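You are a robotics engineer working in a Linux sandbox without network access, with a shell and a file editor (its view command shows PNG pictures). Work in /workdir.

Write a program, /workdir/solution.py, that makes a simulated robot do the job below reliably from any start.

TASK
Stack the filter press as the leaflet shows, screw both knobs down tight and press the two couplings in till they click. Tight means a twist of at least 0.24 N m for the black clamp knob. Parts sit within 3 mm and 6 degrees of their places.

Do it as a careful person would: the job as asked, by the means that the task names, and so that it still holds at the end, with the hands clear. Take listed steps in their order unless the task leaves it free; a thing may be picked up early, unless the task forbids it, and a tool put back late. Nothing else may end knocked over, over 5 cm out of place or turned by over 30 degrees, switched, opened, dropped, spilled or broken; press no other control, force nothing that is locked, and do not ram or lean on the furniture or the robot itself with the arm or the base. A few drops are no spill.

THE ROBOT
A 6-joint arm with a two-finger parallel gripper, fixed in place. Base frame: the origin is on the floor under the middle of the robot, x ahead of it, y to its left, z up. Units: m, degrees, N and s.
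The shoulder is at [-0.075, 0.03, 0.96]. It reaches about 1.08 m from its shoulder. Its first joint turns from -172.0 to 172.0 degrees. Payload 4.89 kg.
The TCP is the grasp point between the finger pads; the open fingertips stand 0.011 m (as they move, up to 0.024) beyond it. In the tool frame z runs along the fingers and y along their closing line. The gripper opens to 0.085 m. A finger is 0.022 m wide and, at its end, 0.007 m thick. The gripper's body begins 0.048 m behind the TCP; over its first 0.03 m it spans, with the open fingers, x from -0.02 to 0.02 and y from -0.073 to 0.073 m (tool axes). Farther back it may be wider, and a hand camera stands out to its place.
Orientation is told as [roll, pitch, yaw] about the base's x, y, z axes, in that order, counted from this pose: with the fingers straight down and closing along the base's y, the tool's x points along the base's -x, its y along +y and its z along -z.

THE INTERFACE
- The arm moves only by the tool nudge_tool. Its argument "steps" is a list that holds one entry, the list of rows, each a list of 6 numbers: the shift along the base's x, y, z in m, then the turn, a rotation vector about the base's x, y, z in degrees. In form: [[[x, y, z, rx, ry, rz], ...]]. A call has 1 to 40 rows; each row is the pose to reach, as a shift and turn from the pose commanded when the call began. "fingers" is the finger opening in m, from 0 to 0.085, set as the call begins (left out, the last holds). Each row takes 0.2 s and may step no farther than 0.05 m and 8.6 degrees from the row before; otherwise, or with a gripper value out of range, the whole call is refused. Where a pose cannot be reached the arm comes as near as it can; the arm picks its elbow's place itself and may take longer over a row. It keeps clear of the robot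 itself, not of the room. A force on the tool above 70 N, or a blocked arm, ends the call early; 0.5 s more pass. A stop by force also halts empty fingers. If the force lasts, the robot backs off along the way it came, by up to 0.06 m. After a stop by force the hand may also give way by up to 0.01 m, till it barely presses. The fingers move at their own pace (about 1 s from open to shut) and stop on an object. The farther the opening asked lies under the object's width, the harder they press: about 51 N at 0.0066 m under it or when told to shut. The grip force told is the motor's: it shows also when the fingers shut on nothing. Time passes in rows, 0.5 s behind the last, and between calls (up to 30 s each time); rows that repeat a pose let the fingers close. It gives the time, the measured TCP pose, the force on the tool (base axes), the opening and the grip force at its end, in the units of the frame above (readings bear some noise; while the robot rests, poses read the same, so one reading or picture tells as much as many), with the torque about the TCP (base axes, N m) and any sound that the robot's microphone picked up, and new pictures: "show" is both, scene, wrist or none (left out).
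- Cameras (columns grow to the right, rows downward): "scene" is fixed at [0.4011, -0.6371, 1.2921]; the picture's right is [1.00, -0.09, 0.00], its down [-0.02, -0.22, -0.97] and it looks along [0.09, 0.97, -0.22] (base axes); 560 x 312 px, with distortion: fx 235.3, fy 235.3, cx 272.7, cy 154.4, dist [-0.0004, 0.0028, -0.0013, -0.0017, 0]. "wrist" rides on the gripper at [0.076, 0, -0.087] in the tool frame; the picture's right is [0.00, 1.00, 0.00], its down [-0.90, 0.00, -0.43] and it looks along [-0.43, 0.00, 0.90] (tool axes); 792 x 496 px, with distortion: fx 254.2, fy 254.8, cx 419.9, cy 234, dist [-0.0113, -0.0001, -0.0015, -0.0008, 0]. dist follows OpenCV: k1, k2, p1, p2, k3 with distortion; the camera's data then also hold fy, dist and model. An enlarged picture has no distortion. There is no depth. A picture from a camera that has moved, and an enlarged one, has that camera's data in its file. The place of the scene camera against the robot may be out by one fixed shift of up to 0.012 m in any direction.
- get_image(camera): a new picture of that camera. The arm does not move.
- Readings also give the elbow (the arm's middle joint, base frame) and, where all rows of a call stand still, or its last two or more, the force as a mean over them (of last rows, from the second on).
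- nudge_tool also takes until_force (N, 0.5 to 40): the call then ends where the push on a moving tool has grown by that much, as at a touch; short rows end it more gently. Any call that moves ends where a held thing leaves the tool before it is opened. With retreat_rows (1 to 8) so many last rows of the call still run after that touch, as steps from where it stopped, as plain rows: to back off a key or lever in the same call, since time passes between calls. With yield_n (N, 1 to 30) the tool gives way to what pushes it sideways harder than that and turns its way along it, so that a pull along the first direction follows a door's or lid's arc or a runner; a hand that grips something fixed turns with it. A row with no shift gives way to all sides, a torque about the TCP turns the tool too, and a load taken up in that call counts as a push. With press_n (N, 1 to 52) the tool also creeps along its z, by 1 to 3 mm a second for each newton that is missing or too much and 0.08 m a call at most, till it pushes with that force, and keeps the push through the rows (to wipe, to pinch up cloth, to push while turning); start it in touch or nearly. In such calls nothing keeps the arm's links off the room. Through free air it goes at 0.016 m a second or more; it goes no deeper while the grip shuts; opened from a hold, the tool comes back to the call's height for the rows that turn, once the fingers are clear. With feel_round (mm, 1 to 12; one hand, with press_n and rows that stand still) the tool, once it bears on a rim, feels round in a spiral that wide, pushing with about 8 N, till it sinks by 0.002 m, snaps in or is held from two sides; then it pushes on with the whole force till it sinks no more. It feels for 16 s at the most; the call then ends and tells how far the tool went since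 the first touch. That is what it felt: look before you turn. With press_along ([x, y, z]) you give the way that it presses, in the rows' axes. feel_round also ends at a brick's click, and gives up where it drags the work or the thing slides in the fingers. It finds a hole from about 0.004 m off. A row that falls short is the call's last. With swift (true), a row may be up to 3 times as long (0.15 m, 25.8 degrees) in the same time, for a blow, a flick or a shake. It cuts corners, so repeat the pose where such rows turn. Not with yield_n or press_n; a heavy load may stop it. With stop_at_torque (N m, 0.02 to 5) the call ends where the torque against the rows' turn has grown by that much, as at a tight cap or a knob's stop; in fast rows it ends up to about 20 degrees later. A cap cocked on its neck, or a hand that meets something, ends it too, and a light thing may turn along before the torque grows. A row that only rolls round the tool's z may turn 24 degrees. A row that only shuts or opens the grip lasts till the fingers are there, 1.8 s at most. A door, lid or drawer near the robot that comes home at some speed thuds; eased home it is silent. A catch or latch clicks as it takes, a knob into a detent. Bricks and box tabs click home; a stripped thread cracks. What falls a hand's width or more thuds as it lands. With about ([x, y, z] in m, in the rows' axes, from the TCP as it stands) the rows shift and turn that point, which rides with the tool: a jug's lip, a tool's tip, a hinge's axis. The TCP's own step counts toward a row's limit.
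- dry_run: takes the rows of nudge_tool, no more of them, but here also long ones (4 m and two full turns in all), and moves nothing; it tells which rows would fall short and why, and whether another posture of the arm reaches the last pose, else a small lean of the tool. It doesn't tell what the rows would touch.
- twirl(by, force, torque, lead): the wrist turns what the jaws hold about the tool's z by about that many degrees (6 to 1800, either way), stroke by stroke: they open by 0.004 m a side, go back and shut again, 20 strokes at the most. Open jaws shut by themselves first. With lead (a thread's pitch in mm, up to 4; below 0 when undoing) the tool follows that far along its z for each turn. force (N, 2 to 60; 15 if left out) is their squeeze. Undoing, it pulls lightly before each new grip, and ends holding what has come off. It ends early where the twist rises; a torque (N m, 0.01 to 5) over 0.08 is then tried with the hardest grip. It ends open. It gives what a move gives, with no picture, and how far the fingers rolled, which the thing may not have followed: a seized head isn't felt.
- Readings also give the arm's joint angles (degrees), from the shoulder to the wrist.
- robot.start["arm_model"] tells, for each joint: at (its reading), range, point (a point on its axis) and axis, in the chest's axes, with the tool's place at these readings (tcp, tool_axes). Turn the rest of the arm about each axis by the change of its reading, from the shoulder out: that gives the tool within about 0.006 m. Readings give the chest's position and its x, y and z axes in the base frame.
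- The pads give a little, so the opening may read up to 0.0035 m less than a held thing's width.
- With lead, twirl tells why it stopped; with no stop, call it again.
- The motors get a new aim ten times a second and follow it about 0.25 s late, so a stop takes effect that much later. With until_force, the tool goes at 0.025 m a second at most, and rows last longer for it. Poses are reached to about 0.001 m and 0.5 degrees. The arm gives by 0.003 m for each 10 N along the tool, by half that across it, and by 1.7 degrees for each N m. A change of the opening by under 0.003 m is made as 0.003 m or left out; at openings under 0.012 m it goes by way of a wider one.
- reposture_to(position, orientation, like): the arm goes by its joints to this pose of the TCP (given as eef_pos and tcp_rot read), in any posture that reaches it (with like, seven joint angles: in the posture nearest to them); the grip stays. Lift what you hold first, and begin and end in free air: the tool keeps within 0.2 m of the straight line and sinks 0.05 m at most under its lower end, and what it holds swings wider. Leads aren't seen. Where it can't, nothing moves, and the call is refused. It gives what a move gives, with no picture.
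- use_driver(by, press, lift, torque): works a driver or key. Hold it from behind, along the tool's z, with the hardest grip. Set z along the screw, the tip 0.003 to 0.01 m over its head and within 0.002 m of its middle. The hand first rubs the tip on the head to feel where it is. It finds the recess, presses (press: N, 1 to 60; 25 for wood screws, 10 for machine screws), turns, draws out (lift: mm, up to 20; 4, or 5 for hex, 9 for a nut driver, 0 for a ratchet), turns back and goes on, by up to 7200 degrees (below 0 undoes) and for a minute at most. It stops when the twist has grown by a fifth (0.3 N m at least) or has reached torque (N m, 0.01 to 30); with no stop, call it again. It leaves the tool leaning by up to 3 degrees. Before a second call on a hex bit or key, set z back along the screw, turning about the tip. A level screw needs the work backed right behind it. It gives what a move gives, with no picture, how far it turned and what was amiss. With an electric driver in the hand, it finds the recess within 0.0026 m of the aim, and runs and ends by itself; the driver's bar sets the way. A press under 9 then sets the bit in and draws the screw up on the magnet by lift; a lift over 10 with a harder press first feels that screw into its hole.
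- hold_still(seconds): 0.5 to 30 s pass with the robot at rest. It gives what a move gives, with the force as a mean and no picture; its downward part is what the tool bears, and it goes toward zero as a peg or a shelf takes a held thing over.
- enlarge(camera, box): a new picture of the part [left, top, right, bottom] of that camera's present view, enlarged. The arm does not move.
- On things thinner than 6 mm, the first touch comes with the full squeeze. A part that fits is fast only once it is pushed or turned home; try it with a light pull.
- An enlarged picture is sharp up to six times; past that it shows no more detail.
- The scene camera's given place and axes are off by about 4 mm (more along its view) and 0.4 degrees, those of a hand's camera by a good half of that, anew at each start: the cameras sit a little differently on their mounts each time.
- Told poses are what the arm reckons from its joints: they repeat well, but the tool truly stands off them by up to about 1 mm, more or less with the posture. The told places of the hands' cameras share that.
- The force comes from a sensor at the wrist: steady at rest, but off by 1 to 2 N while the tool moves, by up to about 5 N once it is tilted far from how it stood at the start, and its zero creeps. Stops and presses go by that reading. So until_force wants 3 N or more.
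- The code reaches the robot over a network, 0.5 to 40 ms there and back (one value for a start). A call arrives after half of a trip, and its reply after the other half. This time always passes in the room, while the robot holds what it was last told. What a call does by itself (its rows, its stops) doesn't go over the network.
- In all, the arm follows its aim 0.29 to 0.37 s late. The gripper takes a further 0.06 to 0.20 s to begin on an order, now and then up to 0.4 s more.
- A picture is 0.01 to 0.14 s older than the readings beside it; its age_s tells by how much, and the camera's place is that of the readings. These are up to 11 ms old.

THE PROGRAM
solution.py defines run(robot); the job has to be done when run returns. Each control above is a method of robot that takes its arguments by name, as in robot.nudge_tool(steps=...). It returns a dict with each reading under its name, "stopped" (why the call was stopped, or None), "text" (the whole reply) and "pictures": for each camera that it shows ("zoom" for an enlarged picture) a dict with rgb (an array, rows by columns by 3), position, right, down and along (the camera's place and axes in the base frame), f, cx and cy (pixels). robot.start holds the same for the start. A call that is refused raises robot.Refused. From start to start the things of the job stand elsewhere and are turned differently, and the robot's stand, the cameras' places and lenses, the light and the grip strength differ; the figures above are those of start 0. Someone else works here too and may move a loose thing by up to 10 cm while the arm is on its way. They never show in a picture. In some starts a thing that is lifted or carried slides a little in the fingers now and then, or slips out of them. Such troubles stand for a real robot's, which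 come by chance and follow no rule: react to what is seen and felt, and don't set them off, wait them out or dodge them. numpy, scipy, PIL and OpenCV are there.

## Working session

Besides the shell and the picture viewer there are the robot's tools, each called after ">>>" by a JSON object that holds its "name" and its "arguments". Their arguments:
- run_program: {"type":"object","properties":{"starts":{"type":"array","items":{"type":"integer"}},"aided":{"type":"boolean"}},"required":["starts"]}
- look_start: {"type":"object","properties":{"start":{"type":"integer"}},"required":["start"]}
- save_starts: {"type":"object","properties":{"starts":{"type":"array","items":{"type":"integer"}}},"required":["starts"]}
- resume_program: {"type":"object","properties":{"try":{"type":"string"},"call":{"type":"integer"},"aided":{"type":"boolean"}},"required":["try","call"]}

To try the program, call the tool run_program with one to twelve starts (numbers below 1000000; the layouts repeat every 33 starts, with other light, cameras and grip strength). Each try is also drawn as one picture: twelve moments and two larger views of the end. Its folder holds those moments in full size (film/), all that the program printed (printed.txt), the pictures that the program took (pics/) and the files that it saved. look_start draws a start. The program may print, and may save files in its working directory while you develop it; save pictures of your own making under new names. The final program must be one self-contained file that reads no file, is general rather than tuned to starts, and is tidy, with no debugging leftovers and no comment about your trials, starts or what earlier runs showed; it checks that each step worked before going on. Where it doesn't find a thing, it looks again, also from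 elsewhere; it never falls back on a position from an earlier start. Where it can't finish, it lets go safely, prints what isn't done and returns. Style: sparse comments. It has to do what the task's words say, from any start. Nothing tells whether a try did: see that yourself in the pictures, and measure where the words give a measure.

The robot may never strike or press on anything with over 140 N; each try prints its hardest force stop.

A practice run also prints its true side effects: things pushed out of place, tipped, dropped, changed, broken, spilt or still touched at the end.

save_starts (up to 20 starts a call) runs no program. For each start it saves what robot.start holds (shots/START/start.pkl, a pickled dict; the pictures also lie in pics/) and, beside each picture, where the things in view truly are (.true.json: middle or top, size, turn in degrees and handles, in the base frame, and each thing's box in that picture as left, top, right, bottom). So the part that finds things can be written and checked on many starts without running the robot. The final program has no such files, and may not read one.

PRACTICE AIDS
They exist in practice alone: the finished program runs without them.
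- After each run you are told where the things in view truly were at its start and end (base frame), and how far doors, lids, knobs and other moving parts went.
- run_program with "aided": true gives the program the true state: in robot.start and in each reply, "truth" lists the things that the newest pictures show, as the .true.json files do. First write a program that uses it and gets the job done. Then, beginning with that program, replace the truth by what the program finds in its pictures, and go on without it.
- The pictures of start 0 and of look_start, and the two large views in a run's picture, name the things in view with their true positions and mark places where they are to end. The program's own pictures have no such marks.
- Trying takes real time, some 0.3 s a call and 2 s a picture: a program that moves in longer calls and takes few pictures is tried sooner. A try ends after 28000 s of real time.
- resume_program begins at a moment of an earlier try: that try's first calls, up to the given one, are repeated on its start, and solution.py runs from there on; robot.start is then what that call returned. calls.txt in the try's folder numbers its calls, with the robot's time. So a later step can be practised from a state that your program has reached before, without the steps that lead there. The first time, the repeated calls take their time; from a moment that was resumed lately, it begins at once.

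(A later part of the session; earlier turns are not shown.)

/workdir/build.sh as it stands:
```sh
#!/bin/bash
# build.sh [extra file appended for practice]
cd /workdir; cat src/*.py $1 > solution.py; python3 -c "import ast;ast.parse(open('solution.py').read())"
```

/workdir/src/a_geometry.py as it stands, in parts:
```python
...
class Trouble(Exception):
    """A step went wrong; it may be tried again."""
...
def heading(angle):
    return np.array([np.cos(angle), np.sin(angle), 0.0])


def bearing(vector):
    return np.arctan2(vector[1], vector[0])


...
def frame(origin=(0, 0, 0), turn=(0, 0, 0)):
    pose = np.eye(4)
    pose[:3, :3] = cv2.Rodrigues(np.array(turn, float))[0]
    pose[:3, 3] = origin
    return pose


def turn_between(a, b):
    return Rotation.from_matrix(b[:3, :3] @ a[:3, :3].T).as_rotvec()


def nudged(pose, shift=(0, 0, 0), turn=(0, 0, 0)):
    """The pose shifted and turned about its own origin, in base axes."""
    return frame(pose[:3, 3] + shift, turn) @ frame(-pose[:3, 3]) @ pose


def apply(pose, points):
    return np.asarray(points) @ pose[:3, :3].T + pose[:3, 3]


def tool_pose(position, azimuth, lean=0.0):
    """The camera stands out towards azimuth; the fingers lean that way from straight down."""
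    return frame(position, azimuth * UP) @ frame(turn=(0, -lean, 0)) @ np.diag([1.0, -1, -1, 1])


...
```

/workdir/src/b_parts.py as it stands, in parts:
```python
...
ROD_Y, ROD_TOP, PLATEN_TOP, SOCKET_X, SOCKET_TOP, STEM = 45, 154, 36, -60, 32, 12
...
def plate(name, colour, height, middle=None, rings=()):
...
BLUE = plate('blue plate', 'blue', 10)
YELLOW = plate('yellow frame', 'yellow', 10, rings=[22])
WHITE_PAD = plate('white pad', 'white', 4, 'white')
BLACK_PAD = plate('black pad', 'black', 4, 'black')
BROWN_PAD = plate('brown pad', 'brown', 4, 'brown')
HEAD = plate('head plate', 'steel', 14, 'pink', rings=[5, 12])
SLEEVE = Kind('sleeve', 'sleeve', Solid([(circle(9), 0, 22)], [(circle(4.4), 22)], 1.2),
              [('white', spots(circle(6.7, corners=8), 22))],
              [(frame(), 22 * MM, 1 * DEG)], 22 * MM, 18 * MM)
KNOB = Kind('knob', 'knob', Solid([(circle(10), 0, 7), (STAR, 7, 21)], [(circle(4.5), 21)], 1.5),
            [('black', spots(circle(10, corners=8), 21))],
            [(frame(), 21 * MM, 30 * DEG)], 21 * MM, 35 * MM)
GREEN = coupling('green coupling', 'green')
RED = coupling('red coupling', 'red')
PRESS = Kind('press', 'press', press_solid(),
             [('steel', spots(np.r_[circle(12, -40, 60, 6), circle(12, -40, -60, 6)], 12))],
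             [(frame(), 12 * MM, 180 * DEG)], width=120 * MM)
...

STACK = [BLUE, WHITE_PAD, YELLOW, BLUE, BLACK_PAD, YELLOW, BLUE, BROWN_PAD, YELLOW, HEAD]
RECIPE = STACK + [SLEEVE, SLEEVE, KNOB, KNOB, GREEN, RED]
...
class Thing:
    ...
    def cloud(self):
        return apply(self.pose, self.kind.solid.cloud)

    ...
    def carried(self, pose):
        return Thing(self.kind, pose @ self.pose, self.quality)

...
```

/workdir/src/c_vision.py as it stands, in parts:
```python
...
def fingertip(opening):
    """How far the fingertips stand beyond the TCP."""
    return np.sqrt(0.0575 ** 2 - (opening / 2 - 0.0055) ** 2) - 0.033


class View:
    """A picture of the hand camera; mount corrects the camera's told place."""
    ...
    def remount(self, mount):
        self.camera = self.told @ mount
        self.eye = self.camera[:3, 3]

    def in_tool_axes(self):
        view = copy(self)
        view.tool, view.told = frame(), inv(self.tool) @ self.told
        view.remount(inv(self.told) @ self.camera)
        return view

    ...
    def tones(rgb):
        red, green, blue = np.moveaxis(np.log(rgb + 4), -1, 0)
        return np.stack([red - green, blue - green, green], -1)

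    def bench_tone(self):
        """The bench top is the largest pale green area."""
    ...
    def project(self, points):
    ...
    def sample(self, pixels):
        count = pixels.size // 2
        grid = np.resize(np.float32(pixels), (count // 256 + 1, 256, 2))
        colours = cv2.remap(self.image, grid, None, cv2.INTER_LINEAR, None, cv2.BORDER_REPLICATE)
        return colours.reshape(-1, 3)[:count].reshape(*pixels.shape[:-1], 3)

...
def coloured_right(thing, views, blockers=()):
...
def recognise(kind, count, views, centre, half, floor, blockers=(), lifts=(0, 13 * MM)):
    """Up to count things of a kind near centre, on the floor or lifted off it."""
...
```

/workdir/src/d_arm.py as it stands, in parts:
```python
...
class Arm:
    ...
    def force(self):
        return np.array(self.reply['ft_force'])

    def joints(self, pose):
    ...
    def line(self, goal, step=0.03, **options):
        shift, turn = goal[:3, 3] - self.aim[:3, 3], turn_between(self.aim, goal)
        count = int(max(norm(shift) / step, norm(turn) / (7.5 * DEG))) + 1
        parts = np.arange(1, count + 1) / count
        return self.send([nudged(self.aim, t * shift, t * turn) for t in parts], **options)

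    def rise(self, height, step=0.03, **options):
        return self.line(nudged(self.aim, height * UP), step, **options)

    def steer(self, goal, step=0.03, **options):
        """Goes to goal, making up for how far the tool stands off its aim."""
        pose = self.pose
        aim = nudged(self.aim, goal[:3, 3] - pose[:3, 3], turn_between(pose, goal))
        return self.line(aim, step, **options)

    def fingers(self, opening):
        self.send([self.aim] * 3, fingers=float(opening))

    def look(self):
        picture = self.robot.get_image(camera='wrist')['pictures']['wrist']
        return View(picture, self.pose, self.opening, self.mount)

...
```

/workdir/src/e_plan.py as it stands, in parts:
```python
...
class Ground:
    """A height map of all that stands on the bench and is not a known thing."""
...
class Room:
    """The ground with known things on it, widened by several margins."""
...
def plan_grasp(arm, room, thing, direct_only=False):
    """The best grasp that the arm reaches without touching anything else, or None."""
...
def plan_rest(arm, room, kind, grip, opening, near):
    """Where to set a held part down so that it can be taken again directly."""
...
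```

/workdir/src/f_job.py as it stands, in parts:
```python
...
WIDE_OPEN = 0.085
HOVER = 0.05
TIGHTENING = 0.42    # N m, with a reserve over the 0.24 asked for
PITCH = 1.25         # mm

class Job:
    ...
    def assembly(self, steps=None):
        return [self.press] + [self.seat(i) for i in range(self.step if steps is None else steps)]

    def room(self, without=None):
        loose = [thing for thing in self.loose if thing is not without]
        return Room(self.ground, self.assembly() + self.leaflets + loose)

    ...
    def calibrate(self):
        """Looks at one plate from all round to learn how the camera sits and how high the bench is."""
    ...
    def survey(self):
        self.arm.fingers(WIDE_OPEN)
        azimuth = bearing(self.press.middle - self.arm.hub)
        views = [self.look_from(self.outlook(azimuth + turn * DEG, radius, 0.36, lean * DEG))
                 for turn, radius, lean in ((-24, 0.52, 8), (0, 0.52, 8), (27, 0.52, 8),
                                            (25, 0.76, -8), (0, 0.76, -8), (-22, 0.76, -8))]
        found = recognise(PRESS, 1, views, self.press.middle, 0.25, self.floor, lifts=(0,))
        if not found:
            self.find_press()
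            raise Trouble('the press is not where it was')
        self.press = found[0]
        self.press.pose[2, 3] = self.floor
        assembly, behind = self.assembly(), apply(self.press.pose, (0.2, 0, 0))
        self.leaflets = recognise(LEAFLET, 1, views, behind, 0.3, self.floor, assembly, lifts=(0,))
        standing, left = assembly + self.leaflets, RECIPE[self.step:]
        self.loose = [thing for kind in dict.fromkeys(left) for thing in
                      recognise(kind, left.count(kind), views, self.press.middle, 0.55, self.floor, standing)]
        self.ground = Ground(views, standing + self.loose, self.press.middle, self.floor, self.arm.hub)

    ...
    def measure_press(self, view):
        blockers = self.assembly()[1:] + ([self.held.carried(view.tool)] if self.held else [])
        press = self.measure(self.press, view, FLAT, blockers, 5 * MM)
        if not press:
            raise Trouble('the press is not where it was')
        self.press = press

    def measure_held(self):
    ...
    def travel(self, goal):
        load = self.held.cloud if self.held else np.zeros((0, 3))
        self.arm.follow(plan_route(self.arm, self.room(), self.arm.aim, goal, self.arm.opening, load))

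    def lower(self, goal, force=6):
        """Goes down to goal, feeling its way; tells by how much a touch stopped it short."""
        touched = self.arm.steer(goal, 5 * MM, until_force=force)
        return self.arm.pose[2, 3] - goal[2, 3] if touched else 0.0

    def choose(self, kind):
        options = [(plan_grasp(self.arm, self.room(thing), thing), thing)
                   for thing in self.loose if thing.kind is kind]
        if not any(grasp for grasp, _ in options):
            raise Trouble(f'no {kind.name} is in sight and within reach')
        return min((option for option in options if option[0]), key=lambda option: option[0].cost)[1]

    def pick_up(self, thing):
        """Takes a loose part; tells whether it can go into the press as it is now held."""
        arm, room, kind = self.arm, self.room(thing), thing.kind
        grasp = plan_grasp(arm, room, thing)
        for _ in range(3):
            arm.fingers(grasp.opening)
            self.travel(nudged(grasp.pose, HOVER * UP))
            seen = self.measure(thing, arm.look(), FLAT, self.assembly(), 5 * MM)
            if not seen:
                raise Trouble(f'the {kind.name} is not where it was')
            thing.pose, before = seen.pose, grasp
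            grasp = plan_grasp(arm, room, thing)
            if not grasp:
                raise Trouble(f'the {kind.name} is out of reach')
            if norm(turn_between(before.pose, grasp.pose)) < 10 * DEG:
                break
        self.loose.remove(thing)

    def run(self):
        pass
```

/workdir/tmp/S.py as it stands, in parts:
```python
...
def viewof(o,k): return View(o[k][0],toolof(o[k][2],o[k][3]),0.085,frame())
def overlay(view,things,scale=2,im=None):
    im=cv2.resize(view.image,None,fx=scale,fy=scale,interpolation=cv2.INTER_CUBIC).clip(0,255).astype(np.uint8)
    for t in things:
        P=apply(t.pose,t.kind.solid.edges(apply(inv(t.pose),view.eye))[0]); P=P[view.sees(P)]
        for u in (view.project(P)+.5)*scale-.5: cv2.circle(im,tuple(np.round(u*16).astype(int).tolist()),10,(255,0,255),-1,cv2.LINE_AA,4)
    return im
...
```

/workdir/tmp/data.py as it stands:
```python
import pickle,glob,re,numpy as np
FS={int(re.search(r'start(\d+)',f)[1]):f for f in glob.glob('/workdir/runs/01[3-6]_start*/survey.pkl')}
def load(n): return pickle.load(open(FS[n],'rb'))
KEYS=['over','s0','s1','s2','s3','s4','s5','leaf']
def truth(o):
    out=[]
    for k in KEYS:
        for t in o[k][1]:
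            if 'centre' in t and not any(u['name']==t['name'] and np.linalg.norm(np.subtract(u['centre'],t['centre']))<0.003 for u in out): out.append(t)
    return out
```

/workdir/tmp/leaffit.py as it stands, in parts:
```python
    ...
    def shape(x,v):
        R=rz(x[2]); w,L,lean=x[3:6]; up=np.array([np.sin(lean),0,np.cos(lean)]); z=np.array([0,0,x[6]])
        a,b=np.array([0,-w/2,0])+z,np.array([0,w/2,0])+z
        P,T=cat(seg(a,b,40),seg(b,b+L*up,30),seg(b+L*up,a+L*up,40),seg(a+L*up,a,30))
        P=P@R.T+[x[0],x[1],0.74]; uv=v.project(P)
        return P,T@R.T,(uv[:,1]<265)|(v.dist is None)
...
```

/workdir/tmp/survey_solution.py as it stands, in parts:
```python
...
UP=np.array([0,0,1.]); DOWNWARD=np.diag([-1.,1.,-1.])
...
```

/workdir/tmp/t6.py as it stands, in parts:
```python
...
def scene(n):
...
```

```bash
cd /workdir; python3 - <<'E'
s=open('src/f_job.py').read()
s=s[:s.index("    def pick_up(self")]
s=s.replace("""        self.ground = Ground(""","""        for thing in self.loose:
            lift = thing.cloud[:, 2].min() - self.floor
            thing.pose[2, 3] -= lift * (lift < 6 * MM)
        self.ground = Ground(""")
s+='''    def pick_up(self, thing):
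        """Takes a loose part; tells whether it can go into the press as it is now held."""
        arm, kind = self.arm, thing.kind
        grasp = plan_grasp(arm, self.room(thing), thing)
        arm.fingers(min(grasp.width + 30 * MM, WIDE_OPEN))
        self.travel(nudged(grasp.pose, HOVER * UP))
        slack = LEVEL if kind.form == 'plate' else FLAT
        seen = self.measure(thing, arm.look(), slack, self.assembly(), 5 * MM)
        if not seen:
            raise Trouble(f'the {kind.name} is not where it was')
        pose = seen.pose @ inv(thing.pose) @ grasp.pose
        arm.steer(nudged(pose, 0.035 * UP), fingers=grasp.opening)
        arm.steer(nudged(pose, 0.03 * UP))
        short = self.lower(pose)
        if short > 3 * MM:
            raise Trouble(f'something is in the way of the {kind.name}')
        if short:
            arm.rise(1 * MM)
        arm.fingers(grasp.width - (3 * MM if kind in PADS else 5 * MM))
        if abs(arm.opening - grasp.width) > 4.5 * MM or arm.reply['grasp_force'] < 5:
            raise Trouble(f'the fingers missed the {kind.name}')
        self.loose.remove(thing)
        self.held = seen.carried(inv(arm.pose))
        arm.rise(HOVER, 10 * MM)
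        self.measure_held()
        return grasp.direct

    def release(self):
        self.arm.fingers(min(self.arm.opening + 14 * MM, WIDE_OPEN))
        self.held = None

    def put_down(self):
        """Sets the held part on a free place from which it can be taken well."""
        arm, kind = self.arm, self.held.kind
        place = plan_rest(arm, self.room(), kind, self.held.pose, arm.opening, arm.aim)
        self.travel(nudged(place @ inv(self.held.pose), 0.03 * UP))
        self.measure_held()
        if self.lower(nudged(place @ inv(self.held.pose), -1 * MM * UP), force=4) > 5 * MM:
            raise Trouble(f'something is in the way of the {kind.name}')
        self.release()
        arm.rise(HOVER)
        self.loose.append(Thing(kind, place))

    def clear_around_press(self):
        """Moves those parts away that the finished stack would fence in."""
        for thing in [thing for thing in self.loose if norm(thing.middle - self.press.middle) < 0.2]:
            later = Room(self.ground, self.assembly(RECIPE.index(thing.kind)) + self.leaflets)
            now, then = (plan_grasp(self.arm, room, thing) for room in (self.room(thing), later))
            if now and (not then or then.cost > now.cost + 5):
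                self.pick_up(thing)
                self.put_down()

    # ------------------------------------------------------------ fitting

    def over_press(self, azimuth, shift=(0, 0, 0)):
        position = apply(self.press.pose, (ROD_TOP * MM + HOVER) * UP + shift)
        return tool_pose(position, azimuth) @ frame((-0.04, 0, 0))

    def aligned(self, seat, height):
        """The tool's pose that holds the part this high over its seat."""
        def turned(yaw):
            return nudged(seat.pose, height * UP, yaw * UP) @ inv(self.held.pose)

        if seat.kind.form == 'plate':
            return min(turned(0), turned(np.pi), key=lambda pose: abs(self.arm.joints(pose)[5] - 0.3))
        return turned(bearing(-self.press.pose[:, 0]) - bearing(turned(0)[:, 0]))

    def find_seat(self):
        """Measures the press anew; gives the held part's seat and the height of its mouth."""
        kind = self.held.kind
        azimuth = bearing(self.aligned(self.seat(self.step), 0)[:, 0])
        self.travel(self.over_press(azimuth, (-0.07 * (kind.form == 'plate'), 0, 0)))
        view = self.arm.look()
        self.measure_press(view)
        seat = self.seat(self.step)
        if kind is RED:
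            blockers = self.assembly()[len(STACK) + 1:] + [self.held.carried(view.tool)]
            head = self.measure(self.seat(len(STACK) - 1), view, FLAT, blockers)
            if not head:
                raise Trouble('the head plate is not in its place')
            seat.pose[:2, 3] = head.pose[:2, 3]
        return seat, STEM * MM if kind.form == 'coupling' else self.floor + ROD_TOP * MM - seat.pose[2, 3]

    def insert(self):
        """Leads the held part onto its rods or into its socket, as far as it goes freely."""
        arm, kind = self.arm, self.held.kind
        binds = kind.form in ('knob', 'coupling')
        for attempt in range(4):
            seat, mouth = self.find_seat()
            self.travel(self.aligned(seat, mouth + 20 * MM))
            self.measure_held()
            for gap in (8 * MM, 4 * MM):
                arm.steer(self.aligned(seat, mouth + gap), 5 * MM)
            end = mouth - 7 * MM if binds else 3 * MM
            if kind.form == 'plate':
                end = max(end, self.floor + HAND_OVER_RODS - self.aligned(seat, 0)[2, 3])
            depth = mouth - end - self.lower(self.aligned(seat, end))
            if depth > (1.7 * MM if binds else 8 * MM):
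                return
            arm.rise(20 * MM, 10 * MM)
        raise Trouble(f'the {kind.name} does not go into its place')

    def tighten(self):
        """Turns the knob between the fingers until it takes the tightening twist."""
        for _ in range(6):
            self.arm.reply = self.robot.twirl(by=1080, force=15, torque=TIGHTENING, lead=PITCH)
            self.arm.aim = self.arm.pose
            if 'rose to the torque asked for' in self.arm.reply['text']:
                return
        raise Trouble('the knob does not get tight')

    def click_in(self):
        """Presses the standing coupling home with the shut fingers."""
        arm, seat = self.arm, self.seat(self.step)
        standing = self.measure(seat.carried(frame(9 * MM * UP)), arm.look(), LEVEL, self.assembly())
        if not standing:
            raise Trouble(f'the {seat.kind.name} does not stand in its socket')
        top = apply(standing.pose, (seat.kind.height + fingertip(0)) * UP)
        pose = tool_pose(top, bearing(-self.press.pose[:, 0 if seat.kind is GREEN else 1]))
        self.travel(nudged(pose, HOVER * UP))
        arm.fingers(0)
        arm.steer(nudged(pose, 8 * MM * UP))
        self.lower(nudged(pose, -14 * MM * UP))
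        unloaded, clicked = arm.force[2] - 6, False
        while not clicked and arm.force[2] - unloaded < 56 and arm.aim[2, 3] > pose[2, 3] - 0.035:
            arm.rise(-2 * MM, 1 * MM)
            clicked = 'snap' in arm.reply['text'] or 'click' in arm.reply['text']
        arm.line(nudged(pose, HOVER * UP), 10 * MM)
        if not clicked:
            raise Trouble(f'the {seat.kind.name} did not click')

    def is_seated(self):
        seat = self.seat(self.step)
        seen = self.measure(seat, self.arm.look(), LEVEL, self.assembly())
        return bool(seen) and norm(seen.middle - seat.middle) < 2.5 * MM

    def fit_next(self):
        arm, kind = self.arm, RECIPE[self.step]
        thing = self.choose(kind)
        for _ in range(3):
            if self.pick_up(thing):
                break
            self.put_down()
            thing = self.loose[-1]
        else:
            raise Trouble(f'the {kind.name} cannot be taken well')
        self.insert()
        if kind is KNOB:
            self.tighten()
            self.held = None
        else:
            self.release()
        if kind.form == 'coupling':
            arm.line(arm.aim @ frame((0, 0, -0.04)), 10 * MM)
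            arm.fingers(0.05)
            self.click_in()
        else:
            arm.line(nudged(arm.aim, (self.floor + ROD_TOP * MM + HOVER - arm.aim[2, 3]) * UP), 15 * MM)
        arm.fingers(WIDE_OPEN)
        azimuth = bearing(arm.aim[:, 0] if kind.form == 'plate' else -self.press.pose[:, 0])
        self.travel(self.over_press(azimuth))
        if not self.is_seated():
            raise Trouble(f'the {kind.name} is not seated')
        self.step += 1

    def work(self):
        self.calibrate()
        self.survey()
        self.clear_around_press()
        while self.step < len(RECIPE):
            self.fit_next()


def run(robot):
    job = Job(robot)
    try:
        job.work()
    except Trouble as trouble:
        print('Not done:', trouble)
'''
s=s.replace("HOVER = 0.05\n","HOVER = 0.05\nHAND_OVER_RODS = 0.074    # the lowest TCP height at which the hand clears the rods\n")
open('src/f_job.py','w').write(s)
s=open('src/b_parts.py').read()
s=s.replace("STACK = [","PADS = [WHITE_PAD, BLACK_PAD, BROWN_PAD]\nSTACK = [")
open('src/b_parts.py','w').write(s)
E
cat > tmp/dbg.py <<'E'


# ======== practice logging (not part of the final file)
import pickle, time, traceback, sys
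np.set_printoptions(precision=2, suppress=True, linewidth=200)
NAMES={'blue drain plate':BLUE,'yellow spacer frame':YELLOW,'white filter pad':WHITE_PAD,'black filter pad':BLACK_PAD,'brown filter pad':BROWN_PAD,'steel head plate':HEAD,'white sleeve':SLEEVE,'black clamp knob':KNOB,'red inlet coupling':RED,'green outlet coupling':GREEN}
LOG=open('log.txt','w'); SAVE=True
def log(*a): print(*a,file=LOG,flush=True)
class Spy:
    def __init__(s,robot): s.r=robot; s.start=robot.start; s.Refused=robot.Refused; s.n=0; s.truth=[]; s.t=0; s.pic=None; s.job=None
    def __getattr__(s,name):
        def call(**kw):
            if s.job is not None and SAVE: s.job.checkpoint(s.n)
            r=getattr(s.r,name)(**kw); s.n+=1; s.t=r.get('t',s.t)
            if r.get('truth'): s.truth=r['truth']
            if name in('get_image','enlarge'): s.pic=(s.n,next(iter(r['pictures'].values())))
            heard=[l for l in r['text'].split('\n') if 'heard' in l]
            if r.get('stopped') or heard or name=='twirl' or 'out of reach' in r['text']:
                log(f'      #{s.n} {name} stop={str(r.get("stopped"))[:70]} {heard} z={r["eef_pos"][2]} F={r["ft_force"]} open={r["opening"]}', r['text'].split('\n')[0][:200] if name=='twirl' else '')
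            return r
        return call
def terr(job,t):
    c=[(norm(np.array(u['centre'])-t.middle),u) for u in job.robot.truth if NAMES.get(u['name']) is t.kind and 'centre' in u]
    if not c: return ''
    u=min(c,key=lambda x:x[0])[1]; return f"err {(t.middle-u['centre'])*1e3}"
def wrapm(name,after=None):
    f=getattr(Job,name)
    def g(self,*a,**k):
        before=dict(held=self.held,press=self.press,t0=time.process_time())
        r=f(self,*a,**k)
        log(f'#{self.robot.n} t{self.robot.t:.0f} s{self.step} {name}', after(self,r,before,*a) if after else '')
        return r
    setattr(Job,name,g)
def delta(a,b): return f'd={(b[:3,3]-a[:3,3])*1e3} r={turn_between(a,b)/DEG}'
wrapm('calibrate',lambda j,r,b:f'floor {j.floor:.4f} mount {delta(frame(),j.arm.mount)}')
wrapm('survey',lambda j,r,b:f'cpu {time.process_time()-b["t0"]:.0f} leaflets {[round(float(l.quality),2) for l in j.leaflets]} loose {len(j.loose)}/{len(RECIPE)-j.step} '+' '.join(f'{t.kind.name[:3]}{t.quality:.2f}' for t in j.loose))
wrapm('pick_up',lambda j,r,b,t:f'{t.kind.name} direct={r} opening={j.arm.opening} F={j.arm.reply["grasp_force"]} lean={np.degrees(np.arccos(-j.arm.aim[2,2])):.0f}')
wrapm('lower',lambda j,r,b,g:f'short {r*1e3:.1f} F={j.arm.force} {delta(g,j.arm.pose)}')
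for m in ('put_down','insert','click_in','tighten'): wrapm(m)
wrapm('is_seated',lambda j,r,b:r)
def held_after(j,r,b):
    if SAVE: pickle.dump((j.robot.pic[1],j.arm.pose,j.arm.opening,j.arm.mount,j.held.kind.name,b['held'].pose,j.held.pose,j.robot.truth),open(f'held{j.robot.n:04d}.pkl','wb'))
    return f'{j.held.kind.name} q{j.held.quality:.2f} {delta(b["held"].pose,j.held.pose)} '+terr(j,j.held.carried(j.arm.pose))
wrapm('measure_held',held_after)
_measure=Job.measure
def measure(self,thing,view,slack,blockers,reach=3*MM):
    r=_measure(self,thing,view,slack,blockers,reach)
    if r is None or SAVE>1: pickle.dump((self.robot.pic[1],self.arm.pose,self.arm.opening,self.arm.mount,thing.kind.name,thing.pose,[(b.kind.name,b.pose) for b in blockers],self.robot.truth,view.image.astype(np.uint8),view.told,view.focal,view.centre,view.distortion),open(f'meas{self.robot.n:04d}.pkl','wb'))
    log(f'#{self.robot.n}   measure {thing.kind.name}', 'NONE' if r is None else f'q{r.quality:.2f} {delta(thing.pose,r.pose)} '+terr(self,r))
    return r
Job.measure=measure
Job.checkpoint=lambda self,n:None
_run=run
def run(robot):
    spy=Spy(robot); t=time.time()
    try: _run(spy)
    except BaseException: log(traceback.format_exc()); print(traceback.format_exc()[-600:])
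    log('end',spy.n,spy.t,time.time()-t)
E
./build.sh tmp/dbg.py; cat > tmp/t9.py <<'E'
import sys; sys.path.insert(0,'tmp')
from t6 import *
for n in map(int,sys.argv[1:]):
    arm,vs,th=scene(n); p,L,*parts=th; o=load(n); v=viewof(o,'over'); t0=time.time()
    f=recognise(PRESS,1,[v],arm.hub+0.75*heading(10*DEG),0.65,0.74,lifts=(0,))
    if not f: print(n,'NO PRESS'); continue
    pl=[plate for kind in (BLUE, YELLOW) for plate in recognise(kind, 3, [v], f[0].middle, 0.5, 0.74, lifts=(0,)) if norm(plate.middle - f[0].middle) > 0.15]
    b=min(pl, key=lambda plate: abs(norm(plate.middle - arm.hub) - 0.68))
    print(n,'q%.2f'%f[0].quality,'err %.1f'%(norm(f[0].middle-p.middle)*1e3),len(pl),'r %.2f'%norm((b.middle-arm.hub)[:2]),'err %.1f'%(min(norm(b.middle-t.middle) for t in parts)*1e3),'t%.0f'%(time.time()-t0),end=' | ')
E
export OMP_NUM_THREADS=1; (python3 tmp/t9.py $(seq 1 16) > tmp/o1 2>&1 &  python3 tmp/t9.py $(seq 17 32) > tmp/o2 2>&1; wait); cat tmp/o1 tmp/o2
```

```text
1 q0.75 err 0.9 5 r 0.67 err 1.4 t1 | 2 q0.68 err 2.6 6 r 0.63 err 2.4 t1 | 3 q0.77 err 4.9 6 r 0.68 err 5.2 t1 | 4 q0.77 err 5.1 5 r 0.72 err 7.6 t1 | 5 q0.81 err 3.5 6 r 0.64 err 4.1 t1 | 6 q0.76 err 3.8 4 r 0.76 err 5.4 t1 | 7 q0.70 err 4.0 6 r 0.63 err 3.0 t1 | 8 q0.88 err 2.5 6 r 0.70 err 2.5 t1 | 9 q0.75 err 3.8 6 r 0.69 err 4.6 t1 | 10 q0.71 err 4.9 5 r 0.63 err 4.3 t1 | 11 q0.77 err 2.9 5 r 0.71 err 3.7 t1 | 12 q0.74 err 4.0 4 r 0.59 err 4.9 t1 | 13 q0.75 err 3.4 2 r 0.68 err 2.5 t1 | 14 q0.82 err 2.5 4 r 0.58 err 1.9 t1 | 15 q0.80 err 2.5 5 r 0.62 err 1.9 t1 | 16 q0.86 err 4.0 6 r 0.66 err 5.1 t1 | 17 q0.70 err 5.0 6 r 0.72 err 4.3 t1 | 18 q0.78 err 2.3 6 r 0.68 err 1.2 t1 | 19 q0.56 err 4.7 6 r 0.65 err 3.9 t1 | 20 q0.83 err 4.2 6 r 0.69 err 5.7 t1 | 21 q0.81 err 2.2 5 r 0.67 err 2.3 t2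 | 22 q0.75 err 6.0 4 r 0.67 err 6.9 t1 | 23 q0.85 err 1.4 1 r 0.79 err 1.5 t1 | 24 q0.79 err 4.8 5 r 0.73 err 5.0 t1 | 25 q0.80 err 1.6 5 r 0.72 err 1.6 t1 | 26 q0.84 err 1.2 6 r 0.66 err 4.2 t1 | 27 q0.81 err 1.1 5 r 0.52 err 1.8 t1 | 28 q0.83 err 6.1 4 r 0.61 err 7.3 t1 | 29 q0.59 err 12.0 4 r 0.73 err 10.0 t1 | 30 q0.81 err 2.0 4 r 0.61 err 2.0 t1 | 31 q0.68 err 1.8 5 r 0.64 err 1.5 t1 | 32 q0.89 err 5.1 5 r 0.67 err 5.5 t1 | 
```

>>> {"name": "run_program", "arguments": {"starts": [2], "aided": true}}

```text
start 2: the program ran to its end; ended at 548 s after 340 calls; force stops 0; side effects: none; picture: runs/019_start2/film.png
truly, at the start (base frame, m): blue drain plate middle [0.491, -0.125, 0.745], turned 109.0 degrees; white filter pad middle [0.699, -0.336, 0.756], turned -94.0 degrees; yellow spacer frame middle [0.455, 0.151, 0.745], turned -5.0 degrees; blue drain plate middle [0.479, 0.006, 0.745], turned 176.0 degrees; black filter pad middle [0.789, -0.342, 0.756], turned -94.0 degrees; yellow spacer frame middle [0.667, 0.165, 0.745], turned -95.0 degrees; blue drain plate middle [0.793, 0.009, 0.745], turned -118.0 degrees; brown filter pad middle [0.61, -0.33, 0.756], turned -94.0 degrees; yellow spacer frame middle [0.854, 0.149, 0.745], turned 176.0 degrees; steel head plate middle [0.603, -0.491, 0.747], turned 99.0 degrees; white sleeve middle [0.529, -0.262, 0.751], turned 174.0 degrees; white sleeve middle [0.668, -0.474, 0.751], turned -35.0 degrees; black clamp knob middle [0.839, -0.207, 0.75], turned -168.0 degrees; black clamp knob middle [0.721, -0.48, 0.75], turned 21.0 degrees; red inlet coupling middle [0.486, -0.22, 0.748], turned -73.0 degrees; green outlet coupling middle [0.698, 0.054, 0.748], turned 32.0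 degrees
truly, at the end (base frame, m): steel head plate middle [0.723, -0.16, 0.854], turned 90.0 degrees; white sleeve middle [0.723, -0.114, 0.872], turned -150.0 degrees; white sleeve middle [0.668, -0.474, 0.751], turned -35.0 degrees; black clamp knob middle [0.839, -0.207, 0.75], turned -168.0 degrees; black clamp knob middle [0.721, -0.48, 0.75], turned 21.0 degrees; green outlet coupling middle [0.698, 0.054, 0.748], turned 32.0 degrees; vial carrier middle [0.708, -0.615, 0.778], turned 0.0 degrees; pad rest middle [0.699, -0.336, 0.747], turned -94.0 degrees; manifold lid middle [0.708, -0.705, 0.762], turned 0.0 degrees; filter press base middle [0.711, -0.16, 0.817], turned -90.0 degrees; coupling block middle [0.598, -0.16, 0.749], turned -90.0 degrees; brass hose nipple middle [0.598, -0.84, 0.769], turned -90.0 degrees; leaflet middle [0.981, -0.213, 0.873], turned -91.0 degrees; manifold tank middle [0.709, -0.9, 0.788], turned -90.0 degrees; small dial gauge middle [0.598, -0.9, 0.777], turned -90.0 degrees; valve part block middle [0.598, -0.9, 0.749], turned -90.0 degrees
Not done: the sleeve is not where it was
```

```bash
cd /workdir; cut -c1-170 runs/019_start2/log.txt | head -150
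```

```text
#35 t48 s0 calibrate floor 0.7399 mount d=[ 0.64 -0.59 -1.31] r=[ 0.04 -0.03 -0.27]
#48 t75 s0 survey cpu 28 leaflets [0.81] loose 16/16 blu0.92 blu0.88 blu0.75 whi0.76 yel0.90 yel0.73 yel0.73 bla0.64 bro0.71 hea0.69 sle0.84 sle0.73 kno0.68 kno0.64 gre0.
#52   measure blue plate q0.94 d=[ 1.44 -0.05  0.12] r=[ 0.   0.  -0.2] err [ 0.85  0.01 -0.01]
#55 t119 s0 lower short 0.0 F=[-0.2 -0.5  0.6] d=[0.05 0.39 0.19] r=[-0.18  0.21  0.05]
#59 t123 s0 measure_held blue plate q0.84 d=[-0.92 -0.29  0.29] r=[-0.19 -0.56 -0.37] err [ 0.39 -0.56 -0.3 ]
#59 t123 s0 pick_up blue plate direct=True opening=0.056 F=26.0 lean=0
#62   measure press q0.85 d=[ 0.37 -1.3   0.  ] r=[0.   0.   0.03] 
#65 t132 s0 measure_held blue plate q0.78 d=[ 0.46  1.21 -0.28] r=[0.08 0.51 0.33] err [ 0.65 -0.69  0.07]
#68 t140 s0 lower short 0.0 F=[-0.1 -0.7 -0.3] d=[-0.04 -0.42 -0.27] r=[-0.05 -0.01  0.1 ]
#68 t140 s0 insert 
#74   measure blue plate q1.00 d=[-0.2   0.1  -0.26] r=[0.   0.   0.16] err [ 0.22 -0.49 -0.39]
#74 t148 s0 is_seated True
#78   measure white pad q0.96 d=[ 0.6  -1.29 -1.14] r=[ 0.    0.   -0.16] err [ 0.97 -0.7  -0.47]
#81 t159 s1 lower short 0.0 F=[0.  0.2 0.6] d=[-0.47 -0.3   0.26] r=[-0.21 -0.09  0.13]
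#85 t163 s1 measure_held white pad q0.95 d=[ 0.28  0.64 -0.03] r=[ 0.2   0.12 -0.46] err [ 1.33 -0.36  0.15]
#85 t163 s1 pick_up white pad direct=True opening=0.056 F=17.2 lean=0
#88   measure press q0.84 d=[ 0.33 -0.08  0.  ] r=[0.   0.   0.05] 
#91 t170 s1 measure_held white pad q0.96 d=[-0.25 -0.27  0.01] r=[-0.31 -0.21  0.15] err [ 0.47 -0.73 -0.05]
#94 t177 s1 lower short 0.0 F=[-0.3 -0.3  0.1] d=[ 0.33 -0.23  0.33] r=[ 0.11 -0.    0.14]
#94 t177 s1 insert 
#100   measure white pad q1.00 d=[-0.34  0.05 -0.23] r=[0.   0.   0.18] err [ 0.41 -0.62 -0.36]
#100 t186 s1 is_seated True
#104   measure yellow frame q0.91 d=[ 1.63 -0.36 -0.23] r=[0.   0.   0.11] err [ 0.65 -0.21 -0.36]
#107 t199 s2 lower short 0.0 F=[-0.7  0.1  0.1] d=[ 0.85  0.01 -0.35] r=[ 0.09 -0.21  0.38]
#111 t203 s2 measure_held yellow frame q0.94 d=[-0.43 -0.1   0.1 ] r=[-0.1  -0.2  -0.23] err [ 0.46  0.35 -0.76]
#111 t203 s2 pick_up yellow frame direct=True opening=0.056 F=27.1 lean=0
#114   measure press q0.80 d=[-0.14 -0.25  0.  ] r=[ 0.    0.   -0.02] 
#117 t212 s2 measure_held yellow frame q0.85 d=[-0.48  0.99 -0.15] r=[ 0.19 -0.09 -0.05] err [ 0.66 -1.2  -0.01]
#120 t220 s2 lower short 0.0 F=[ 0.2 -2.4  1.4] d=[ 0.16 -0.13  0.42] r=[-0.08  0.09 -0.21]
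#120 t220 s2 insert 
#126   measure yellow frame q0.96 d=[-0.29  0.42  0.13] r=[0.   0.   0.09] err [ 0.31 -0.5  -0.  ]
#126 t228 s2 is_seated True
#130   measure blue plate q0.97 d=[ 0.5  -0.51 -0.38] r=[ 0.   0.  -0.1] err [ 0.16 -0.45 -0.51]
#133 t240 s3 lower short 0.0 F=[-1.   0.  -0.1] d=[-0.26  0.65 -0.3 ] r=[ 0.13 -0.06 -0.17]
#137 t244 s3 measure_held blue plate q0.93 d=[-0.63  0.65  0.24] r=[ 0.05 -1.16 -0.24] err [ 0.75 -0.83 -0.95]
#137 t244 s3 pick_up blue plate direct=True opening=0.056 F=26.2 lean=0
#140   measure press q0.85 d=[-0.16  0.2   0.  ] r=[0.   0.   0.08] 
#143 t251 s3 measure_held blue plate q0.79 d=[ 0.65  0.26 -0.59] r=[-0.08  0.96 -0.07] err [ 1.07 -1.16 -0.57]
#146 t259 s3 lower short 0.0 F=[ 2.1 -2.8  1.1] d=[-0.32 -0.18  0.36] r=[-0.21 -0.53 -0.23]
#146 t259 s3 insert 
#152   measure blue plate q0.99 d=[-0.6   0.15 -0.45] r=[0.   0.   0.09] err [-0.16 -0.58 -0.58]
#152 t267 s3 is_seated True
#156   measure black pad q0.95 d=[-0.24 -1.74 -0.12] r=[ 0.    0.   -0.49] err [ 0.54 -0.6  -0.29]
#159 t277 s4 lower short 0.0 F=[-0.2 -0.7  1.1] d=[ 0.16 -0.1   0.58] r=[-0.01 -0.1   0.1 ]
#163 t281 s4 measure_held black pad q0.84 d=[-0.33  1.21  0.62] r=[-0.33 -1.64 -0.28] err [ 0.82 -0.56 -1.11]
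#163 t281 s4 pick_up black pad direct=True opening=0.056 F=17.3 lean=0
#166   measure press q0.82 d=[-0.06 -0.01  0.  ] r=[ 0.    0.   -0.04] 
#169 t288 s4 measure_held black pad q0.82 d=[ 0.02 -0.21 -0.25] r=[-0.12 -0.18 -0.02] err [ 0.49 -0.54 -0.96]
#172 t295 s4 lower short 0.0 F=[-0.4 -0.8  0.6] d=[ 0.09  0.03 -0.13] r=[ 0.19 -0.06 -0.16]
#172 t295 s4 insert 
#178   measure black pad q0.99 d=[-0.42  0.22 -0.36] r=[ 0.  0. -0.] err [-0.03 -0.52 -0.5 ]
#178 t303 s4 is_seated True
#182   measure yellow frame q0.94 d=[ 1.35 -0.17 -0.09] r=[ 0.    0.   -0.22] err [-0.14  0.11 -0.22]
#185 t317 s5 lower short 0.0 F=[-0.2  0.4  0.2] d=[ 0.34 -0.81 -0.1 ] r=[-0.31 -0.07  0.04]
#189 t321 s5 measure_held yellow frame q0.96 d=[-0.54 -1.08 -0.16] r=[-0.34 -0.37 -0.55] err [0.87 0.17 0.15]
#189 t321 s5 pick_up yellow frame direct=True opening=0.056 F=27.1 lean=0
#192   measure press q0.83 d=[0.34 0.11 0.  ] r=[ 0.    0.   -0.07] 
#195 t330 s5 measure_held yellow frame q0.90 d=[-0.19  1.11 -0.06] r=[0.29 0.18 0.1 ] err [ 0.45 -1.23  0.2 ]
#198 t337 s5 lower short 0.0 F=[-0.2  0.3  0.1] d=[-0.13 -0.34  0.13] r=[-0.38  0.06 -0.18]
#198 t337 s5 insert 
#204   measure yellow frame q1.00 d=[-0.54 -0.02 -0.11] r=[ 0.    0.   -0.05] err [ 0.19 -0.65 -0.24]
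#204 t345 s5 is_seated True
#208   measure blue plate q0.99 d=[ 1.27 -1.47  0.09] r=[ 0.    0.   -0.34] err [-0.16 -0.05 -0.04]
#211 t358 s6 lower short 0.0 F=[-0.6 -0.2  0.2] d=[ 0.26 -0.35  0.22] r=[ 0.    0.   -0.11]
#215 t363 s6 measure_held blue plate q0.81 d=[ 0.04 -0.38  0.21] r=[-0.05 -0.39 -0.06] err [-0.06 -0.29 -0.35]
#215 t363 s6 pick_up blue plate direct=True opening=0.056 F=26.5 lean=0
#218   measure press q0.87 d=[-0.35  0.25  0.  ] r=[0.   0.   0.02] 
#221 t372 s6 measure_held blue plate q0.81 d=[-1.19  0.83  0.38] r=[-0.02  0.3  -0.05] err [ 1.12 -0.4  -0.53]
#224 t379 s6 lower short 0.0 F=[ 0.8 -3.2  0.7] d=[ 0.36 -0.22  0.8 ] r=[ 0.11 -0.06  0.11]
#224 t379 s6 insert 
#230   measure blue plate q0.99 d=[-0.42 -0.13 -0.74] r=[0.   0.   0.15] err [-0.05 -0.51  0.13]
#230 t387 s6 is_seated True
#234   measure brown pad q1.00 d=[ 0.52 -0.72 -1.82] r=[0.   0.   0.59] err [ 0.1  -0.19 -0.69]
#237 t397 s7 lower short 0.0 F=[-0.9 -0.1  0.3] d=[ 0.3  -0.61  0.38] r=[ 0.09 -0.21  0.22]
#241 t402 s7 measure_held brown pad q0.91 d=[-0.14  1.34 -0.98] r=[-0.63  0.16 -0.63] err [ 0.31 -0.21 -0.41]
#241 t402 s7 pick_up brown pad direct=True opening=0.056 F=17.2 lean=0
#244   measure press q0.89 d=[-0.04 -0.49  0.  ] r=[ 0.    0.   -0.02] 
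#247 t408 s7 measure_held brown pad q0.93 d=[-0.3   0.16  0.36] r=[-0.15  0.02 -0.05] err [ 1.2  -0.89  0.02]
#250 t414 s7 lower short 0.0 F=[-0.7 -0.5  0. ] d=[ 0.18 -0.35 -0.15] r=[ 0.09 -0.28  0.07]
#250 t414 s7 insert 
#256   measure brown pad q0.98 d=[-0.45  0.15 -0.84] r=[ 0.    0.   -0.03] err [-0.12 -0.72  0.03]
#256 t422 s7 is_seated True
#261   measure yellow frame q0.94 d=[ 0.89 -1.3   0.27] r=[0.   0.   0.02] err [-0.2  -0.03  0.14]
#264 t437 s8 lower short 0.0 F=[-0.5 -0.7  0.6] d=[ 0.3   0.73 -0.05] r=[-0.02 -0.2  -0.07]
#268 t441 s8 measure_held yellow frame q0.95 d=[-0.42 -0.15  0.24] r=[ 0.07 -0.2  -0.38] err [ 0.05 -0.94  0.1 ]
#268 t441 s8 pick_up yellow frame direct=True opening=0.056 F=27.6 lean=0
#272   measure press q0.84 d=[0.11 0.27 0.  ] r=[0.   0.   0.05] 
#275 t452 s8 measure_held yellow frame q0.88 d=[-1.33  0.66  4.99] r=[-0.12  0.2   0.09] err [ 1.17 -0.56 -0.5 ]
#278 t458 s8 lower short 0.0 F=[-0.4 -0.2 -0.3] d=[ 0.01 -0.27  0.53] r=[-0.01  0.15 -0.08]
#278 t458 s8 insert 
#284   measure yellow frame q0.99 d=[-0.48 -0.06 -0.38] r=[0.   0.   0.06] err [-0.03 -0.65  0.49]
#284 t466 s8 is_seated True
#288   measure head plate q0.83 d=[-0.06 -1.39 -1.53] r=[ 0.    0.   -0.08] err [ 0.52 -1.51 -1.66]
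#291 t477 s9 lower short 0.0 F=[-0.2 -0.3  0.8] d=[-0.12 -0.19  0.14] r=[0.2  0.03 0.22]
#295 t482 s9 measure_held head plate q0.86 d=[0.39 0.5  5.59] r=[-0.01 -0.33 -0.55] err [ 0.84 -1.97 -1.35]
#295 t482 s9 pick_up head plate direct=True opening=0.056 F=28.1 lean=0
#298   measure press q0.88 d=[-0.35  0.18  0.  ] r=[ 0.    0.   -0.04] 
#301 t489 s9 measure_held head plate q0.89 d=[ 1.03  0.18 -0.72] r=[-0.63  1.51 -0.14] err [ 0.46 -0.48 -0.02]
#304 t495 s9 lower short 0.0 F=[ 0.  -2.7 -2.8] d=[ 0.74 -0.44 -0.04] r=[0.08 0.16 0.36]
#304 t495 s9 insert 
#310   measure head plate q0.93 d=[ 0.3  -0.8  -1.27] r=[0.   0.   0.56] err [ 0.39 -0.22 -0.4 ]
#310 t502 s9 is_seated True
#314   measure sleeve q0.92 d=[-0.57 -0.86  0.  ] r=[ 0.    0.   -2.51] err [ 0.79 -0.02 -0.13]
#317 t515 s10 lower short 0.0 F=[ 0.  -0.3  0.4] d=[-0.09 -0.88  0.14] r=[0.21 0.08 0.21]
#321 t519 s10 measure_held sleeve q0.69 d=[-1.72 -0.7   2.17] r=[-0.01  1.56  0.02] err [ 2.23 -1.17 -2.31]
#321 t519 s10 pick_up sleeve direct=True opening=0.0175 F=29.7 lean=0
#324   measure press q0.74 d=[-0.05 -0.61  0.  ] r=[0.  0.  0.2] 
#327 t527 s10 measure_held sleeve q0.69 d=[ 0.26 -0.4   0.15] r=[-0.07  0.01 -0.01] err [ 2.46  0.18 -2.41]
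      #330 nudge_tool stop=stopped in row 7: the force on the tool changed by as much as was aske [] z=0.9085 F=[3.9, 0.4, -1.0] open=0.0175 
#330 t532 s10 lower short 8.8 F=[ 3.9  0.4 -1. ] d=[1.48 0.12 8.82] r=[ 0.18 -0.83  0.  ]
#330 t532 s10 insert 
#336   measure sleeve q0.95 d=[-0.55  0.37  0.04] r=[ 0.    0.   -1.61] err [-0.74 -0.66  0.9 ]
#336 t540 s10 is_seated True
#340   measure sleeve NONE
end 340 547.9 452.78870010375977
```

```bash
cd /workdir
cat > tmp/H.py <<'E'
import sys; sys.path.insert(0,'/workdir/tmp')
from S import *
K={k.name:k for k in RECIPE+[PRESS,LEAFLET]}
def held(f):
    pic,pose,op,mount,name,before,after,truth=pickle.load(open(f,'rb'))
    return View(pic,pose,op,mount),Thing(K[name],before),Thing(K[name],after),truth
def meas(f):
    pic,pose,op,mount,name,guess,bl,truth,im,told,focal,centre,dist=pickle.load(open(f,'rb'))
    z=View(pic,pose,op,mount); w=copy(z); w.image=np.float32(im); w.told=told; w.focal=focal; w.centre=centre; w.distortion=dist; w.size=np.array(im.shape[1::-1]); w.remount(mount); w.tone=w.bench_tone()
    return z,w,Thing(K[name],guess),[Thing(K[a],b) for a,b in bl],truth
def show(ims,cols=3,w=520):
    ims=[cv2.resize(i,(w,int(w*.626)),interpolation=cv2.INTER_AREA) for i in ims]
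    while len(ims)%cols: ims.append(ims[0]*0)
    cv2.imwrite('/workdir/tmp/m.png',np.vstack([np.hstack(ims[i:i+cols]) for i in range(0,len(ims),cols)])[...,::-1])
E
cat > tmp/t10.py <<'E'
from H import *
ims=[]
for f in sorted(glob.glob('/workdir/runs/019_start2/held*.pkl')):
    v,b,a,T=held(f); c=inv(v.tool)@v.told
    print(f[-8:-4],a.kind.name[:6],'cam',(c[:3,3]*1e3).round(2),(Rotation.from_matrix(c[:3,:3]).as_rotvec()/DEG).round(2),'part',(a.pose[:3,3]*1e3).round(2))
    if f[-8:-4] in('0059','0065','0295','0321','0327'): ims.append(overlay(v.in_tool_axes(),[a],1))
z,w,g,bl,T=meas('/workdir/runs/019_start2/meas0340.pkl'); u=fit(g,[z],FLAT,5*MM,bl); print(u.quality,u.middle,g.middle,coloured_right(u,[w],bl),w.tones(w.sample(w.project(apply(u.pose,SLEEVE.probes[0][1]))))-w.tone); ims.append(overlay(z,[u],1)); show(ims)
E
cd tmp; python3 t10.py
```

```text
0059 blue p cam [ 74.95  -1.23 -87.33] [-20.09 -19.85  88.3 ] part [-0.87 -0.57 22.  ]
0065 blue p cam [ 74.78   0.35 -87.3 ] [-19.87 -19.92  88.35] part [-0.41  0.64 21.72]
0085 white  cam [ 74.77   0.54 -87.26] [-19.89 -19.86  88.28] part [ 0.68  1.06 19.15]
0091 white  cam [ 74.8    0.56 -87.26] [-19.92 -19.98  88.35] part [ 0.43  0.78 19.16]
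0111 yellow cam [ 75.15  -0.67 -87.06] [-20.08 -19.94  88.31] part [ 0.49 -0.1  21.26]
0117 yellow cam [ 74.45   0.6  -87.33] [-19.86 -19.91  88.28] part [ 0.01  0.89 21.11]
0137 blue p cam [ 74.51   0.32 -87.6 ] [-19.89 -19.87  88.35] part [-1.33  0.65 21.55]
0143 blue p cam [ 74.79   0.48 -87.48] [-19.93 -19.91  88.25] part [-0.68  0.91 20.97]
0163 black  cam [ 74.71   0.54 -87.2 ] [-19.94 -19.91  88.32] part [-0.25  1.01 20.31]
0169 black  cam [ 74.67   0.31 -87.7 ] [-19.87 -19.87  88.28] part [-0.23  0.8  20.06]
0189 yellow cam [ 75.11  -0.98 -87.33] [-20.03 -19.84  88.29] part [-0.09 -0.18 21.35]
0195 yellow cam [ 74.72   0.49 -87.25] [-19.92 -19.9   88.29] part [-0.29  0.93 21.29]
0215 blue p cam [ 76.43  -0.49 -87.4 ] [-20.09 -19.98  88.34] part [-0.15  0.02 21.95]
0221 blue p cam [ 74.85   0.41 -86.97] [-19.98 -19.9   88.33] part [-1.34  0.85 22.33]
0241 brown  cam [ 74.82   0.37 -87.53] [-19.95 -19.85  88.27] part [ 0.48  0.94 18.51]
0247 brown  cam [ 74.61   0.59 -87.17] [-19.93 -19.87  88.32] part [ 0.18  1.1  18.87]
0268 yellow cam [ 76.65  -0.26 -87.3 ] [-20.09 -20.1   88.28] part [ 0.12  0.12 21.71]
0275 yellow cam [ 74.82   0.42 -87.12] [-19.91 -19.89  88.29] part [-1.21  0.78 26.7 ]
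0295 head p cam [ 74.81   0.36 -87.24] [-19.92 -19.9   88.25] part [ 0.47  0.75 27.25]
0301 head p cam [ 74.97   0.44 -87.19] [-19.95 -19.94  88.33] part [ 1.5   0.93 26.54]
0321 sleeve cam [ 74.59  -0.68 -87.24] [-20.02 -19.83  88.31] part [-1.31 -0.04 34.7 ]
0327 sleeve cam [ 75.05  -1.1  -87.13] [-20.09 -19.85  88.34] part [-1.05 -0.43 34.84]
0.9312977099236641 [ 0.6684 -0.4743  0.7509] [ 0.6685 -0.4738  0.7509] False [[ 0.1551  0.0542 -0.1802]
 [ 0.1514  0.0531 -0.233 ]
 [ 0.1534  0.0501 -0.2954]
 [ 0.1538  0.0502 -0.3079]
 [ 0.1439  0.0535 -0.3707]
 [ 0.1634  0.0494 -0.4164]
 [ 0.1516  0.0486 -0.4287]
 [ 0.1507  0.0526 -0.2392]]
```

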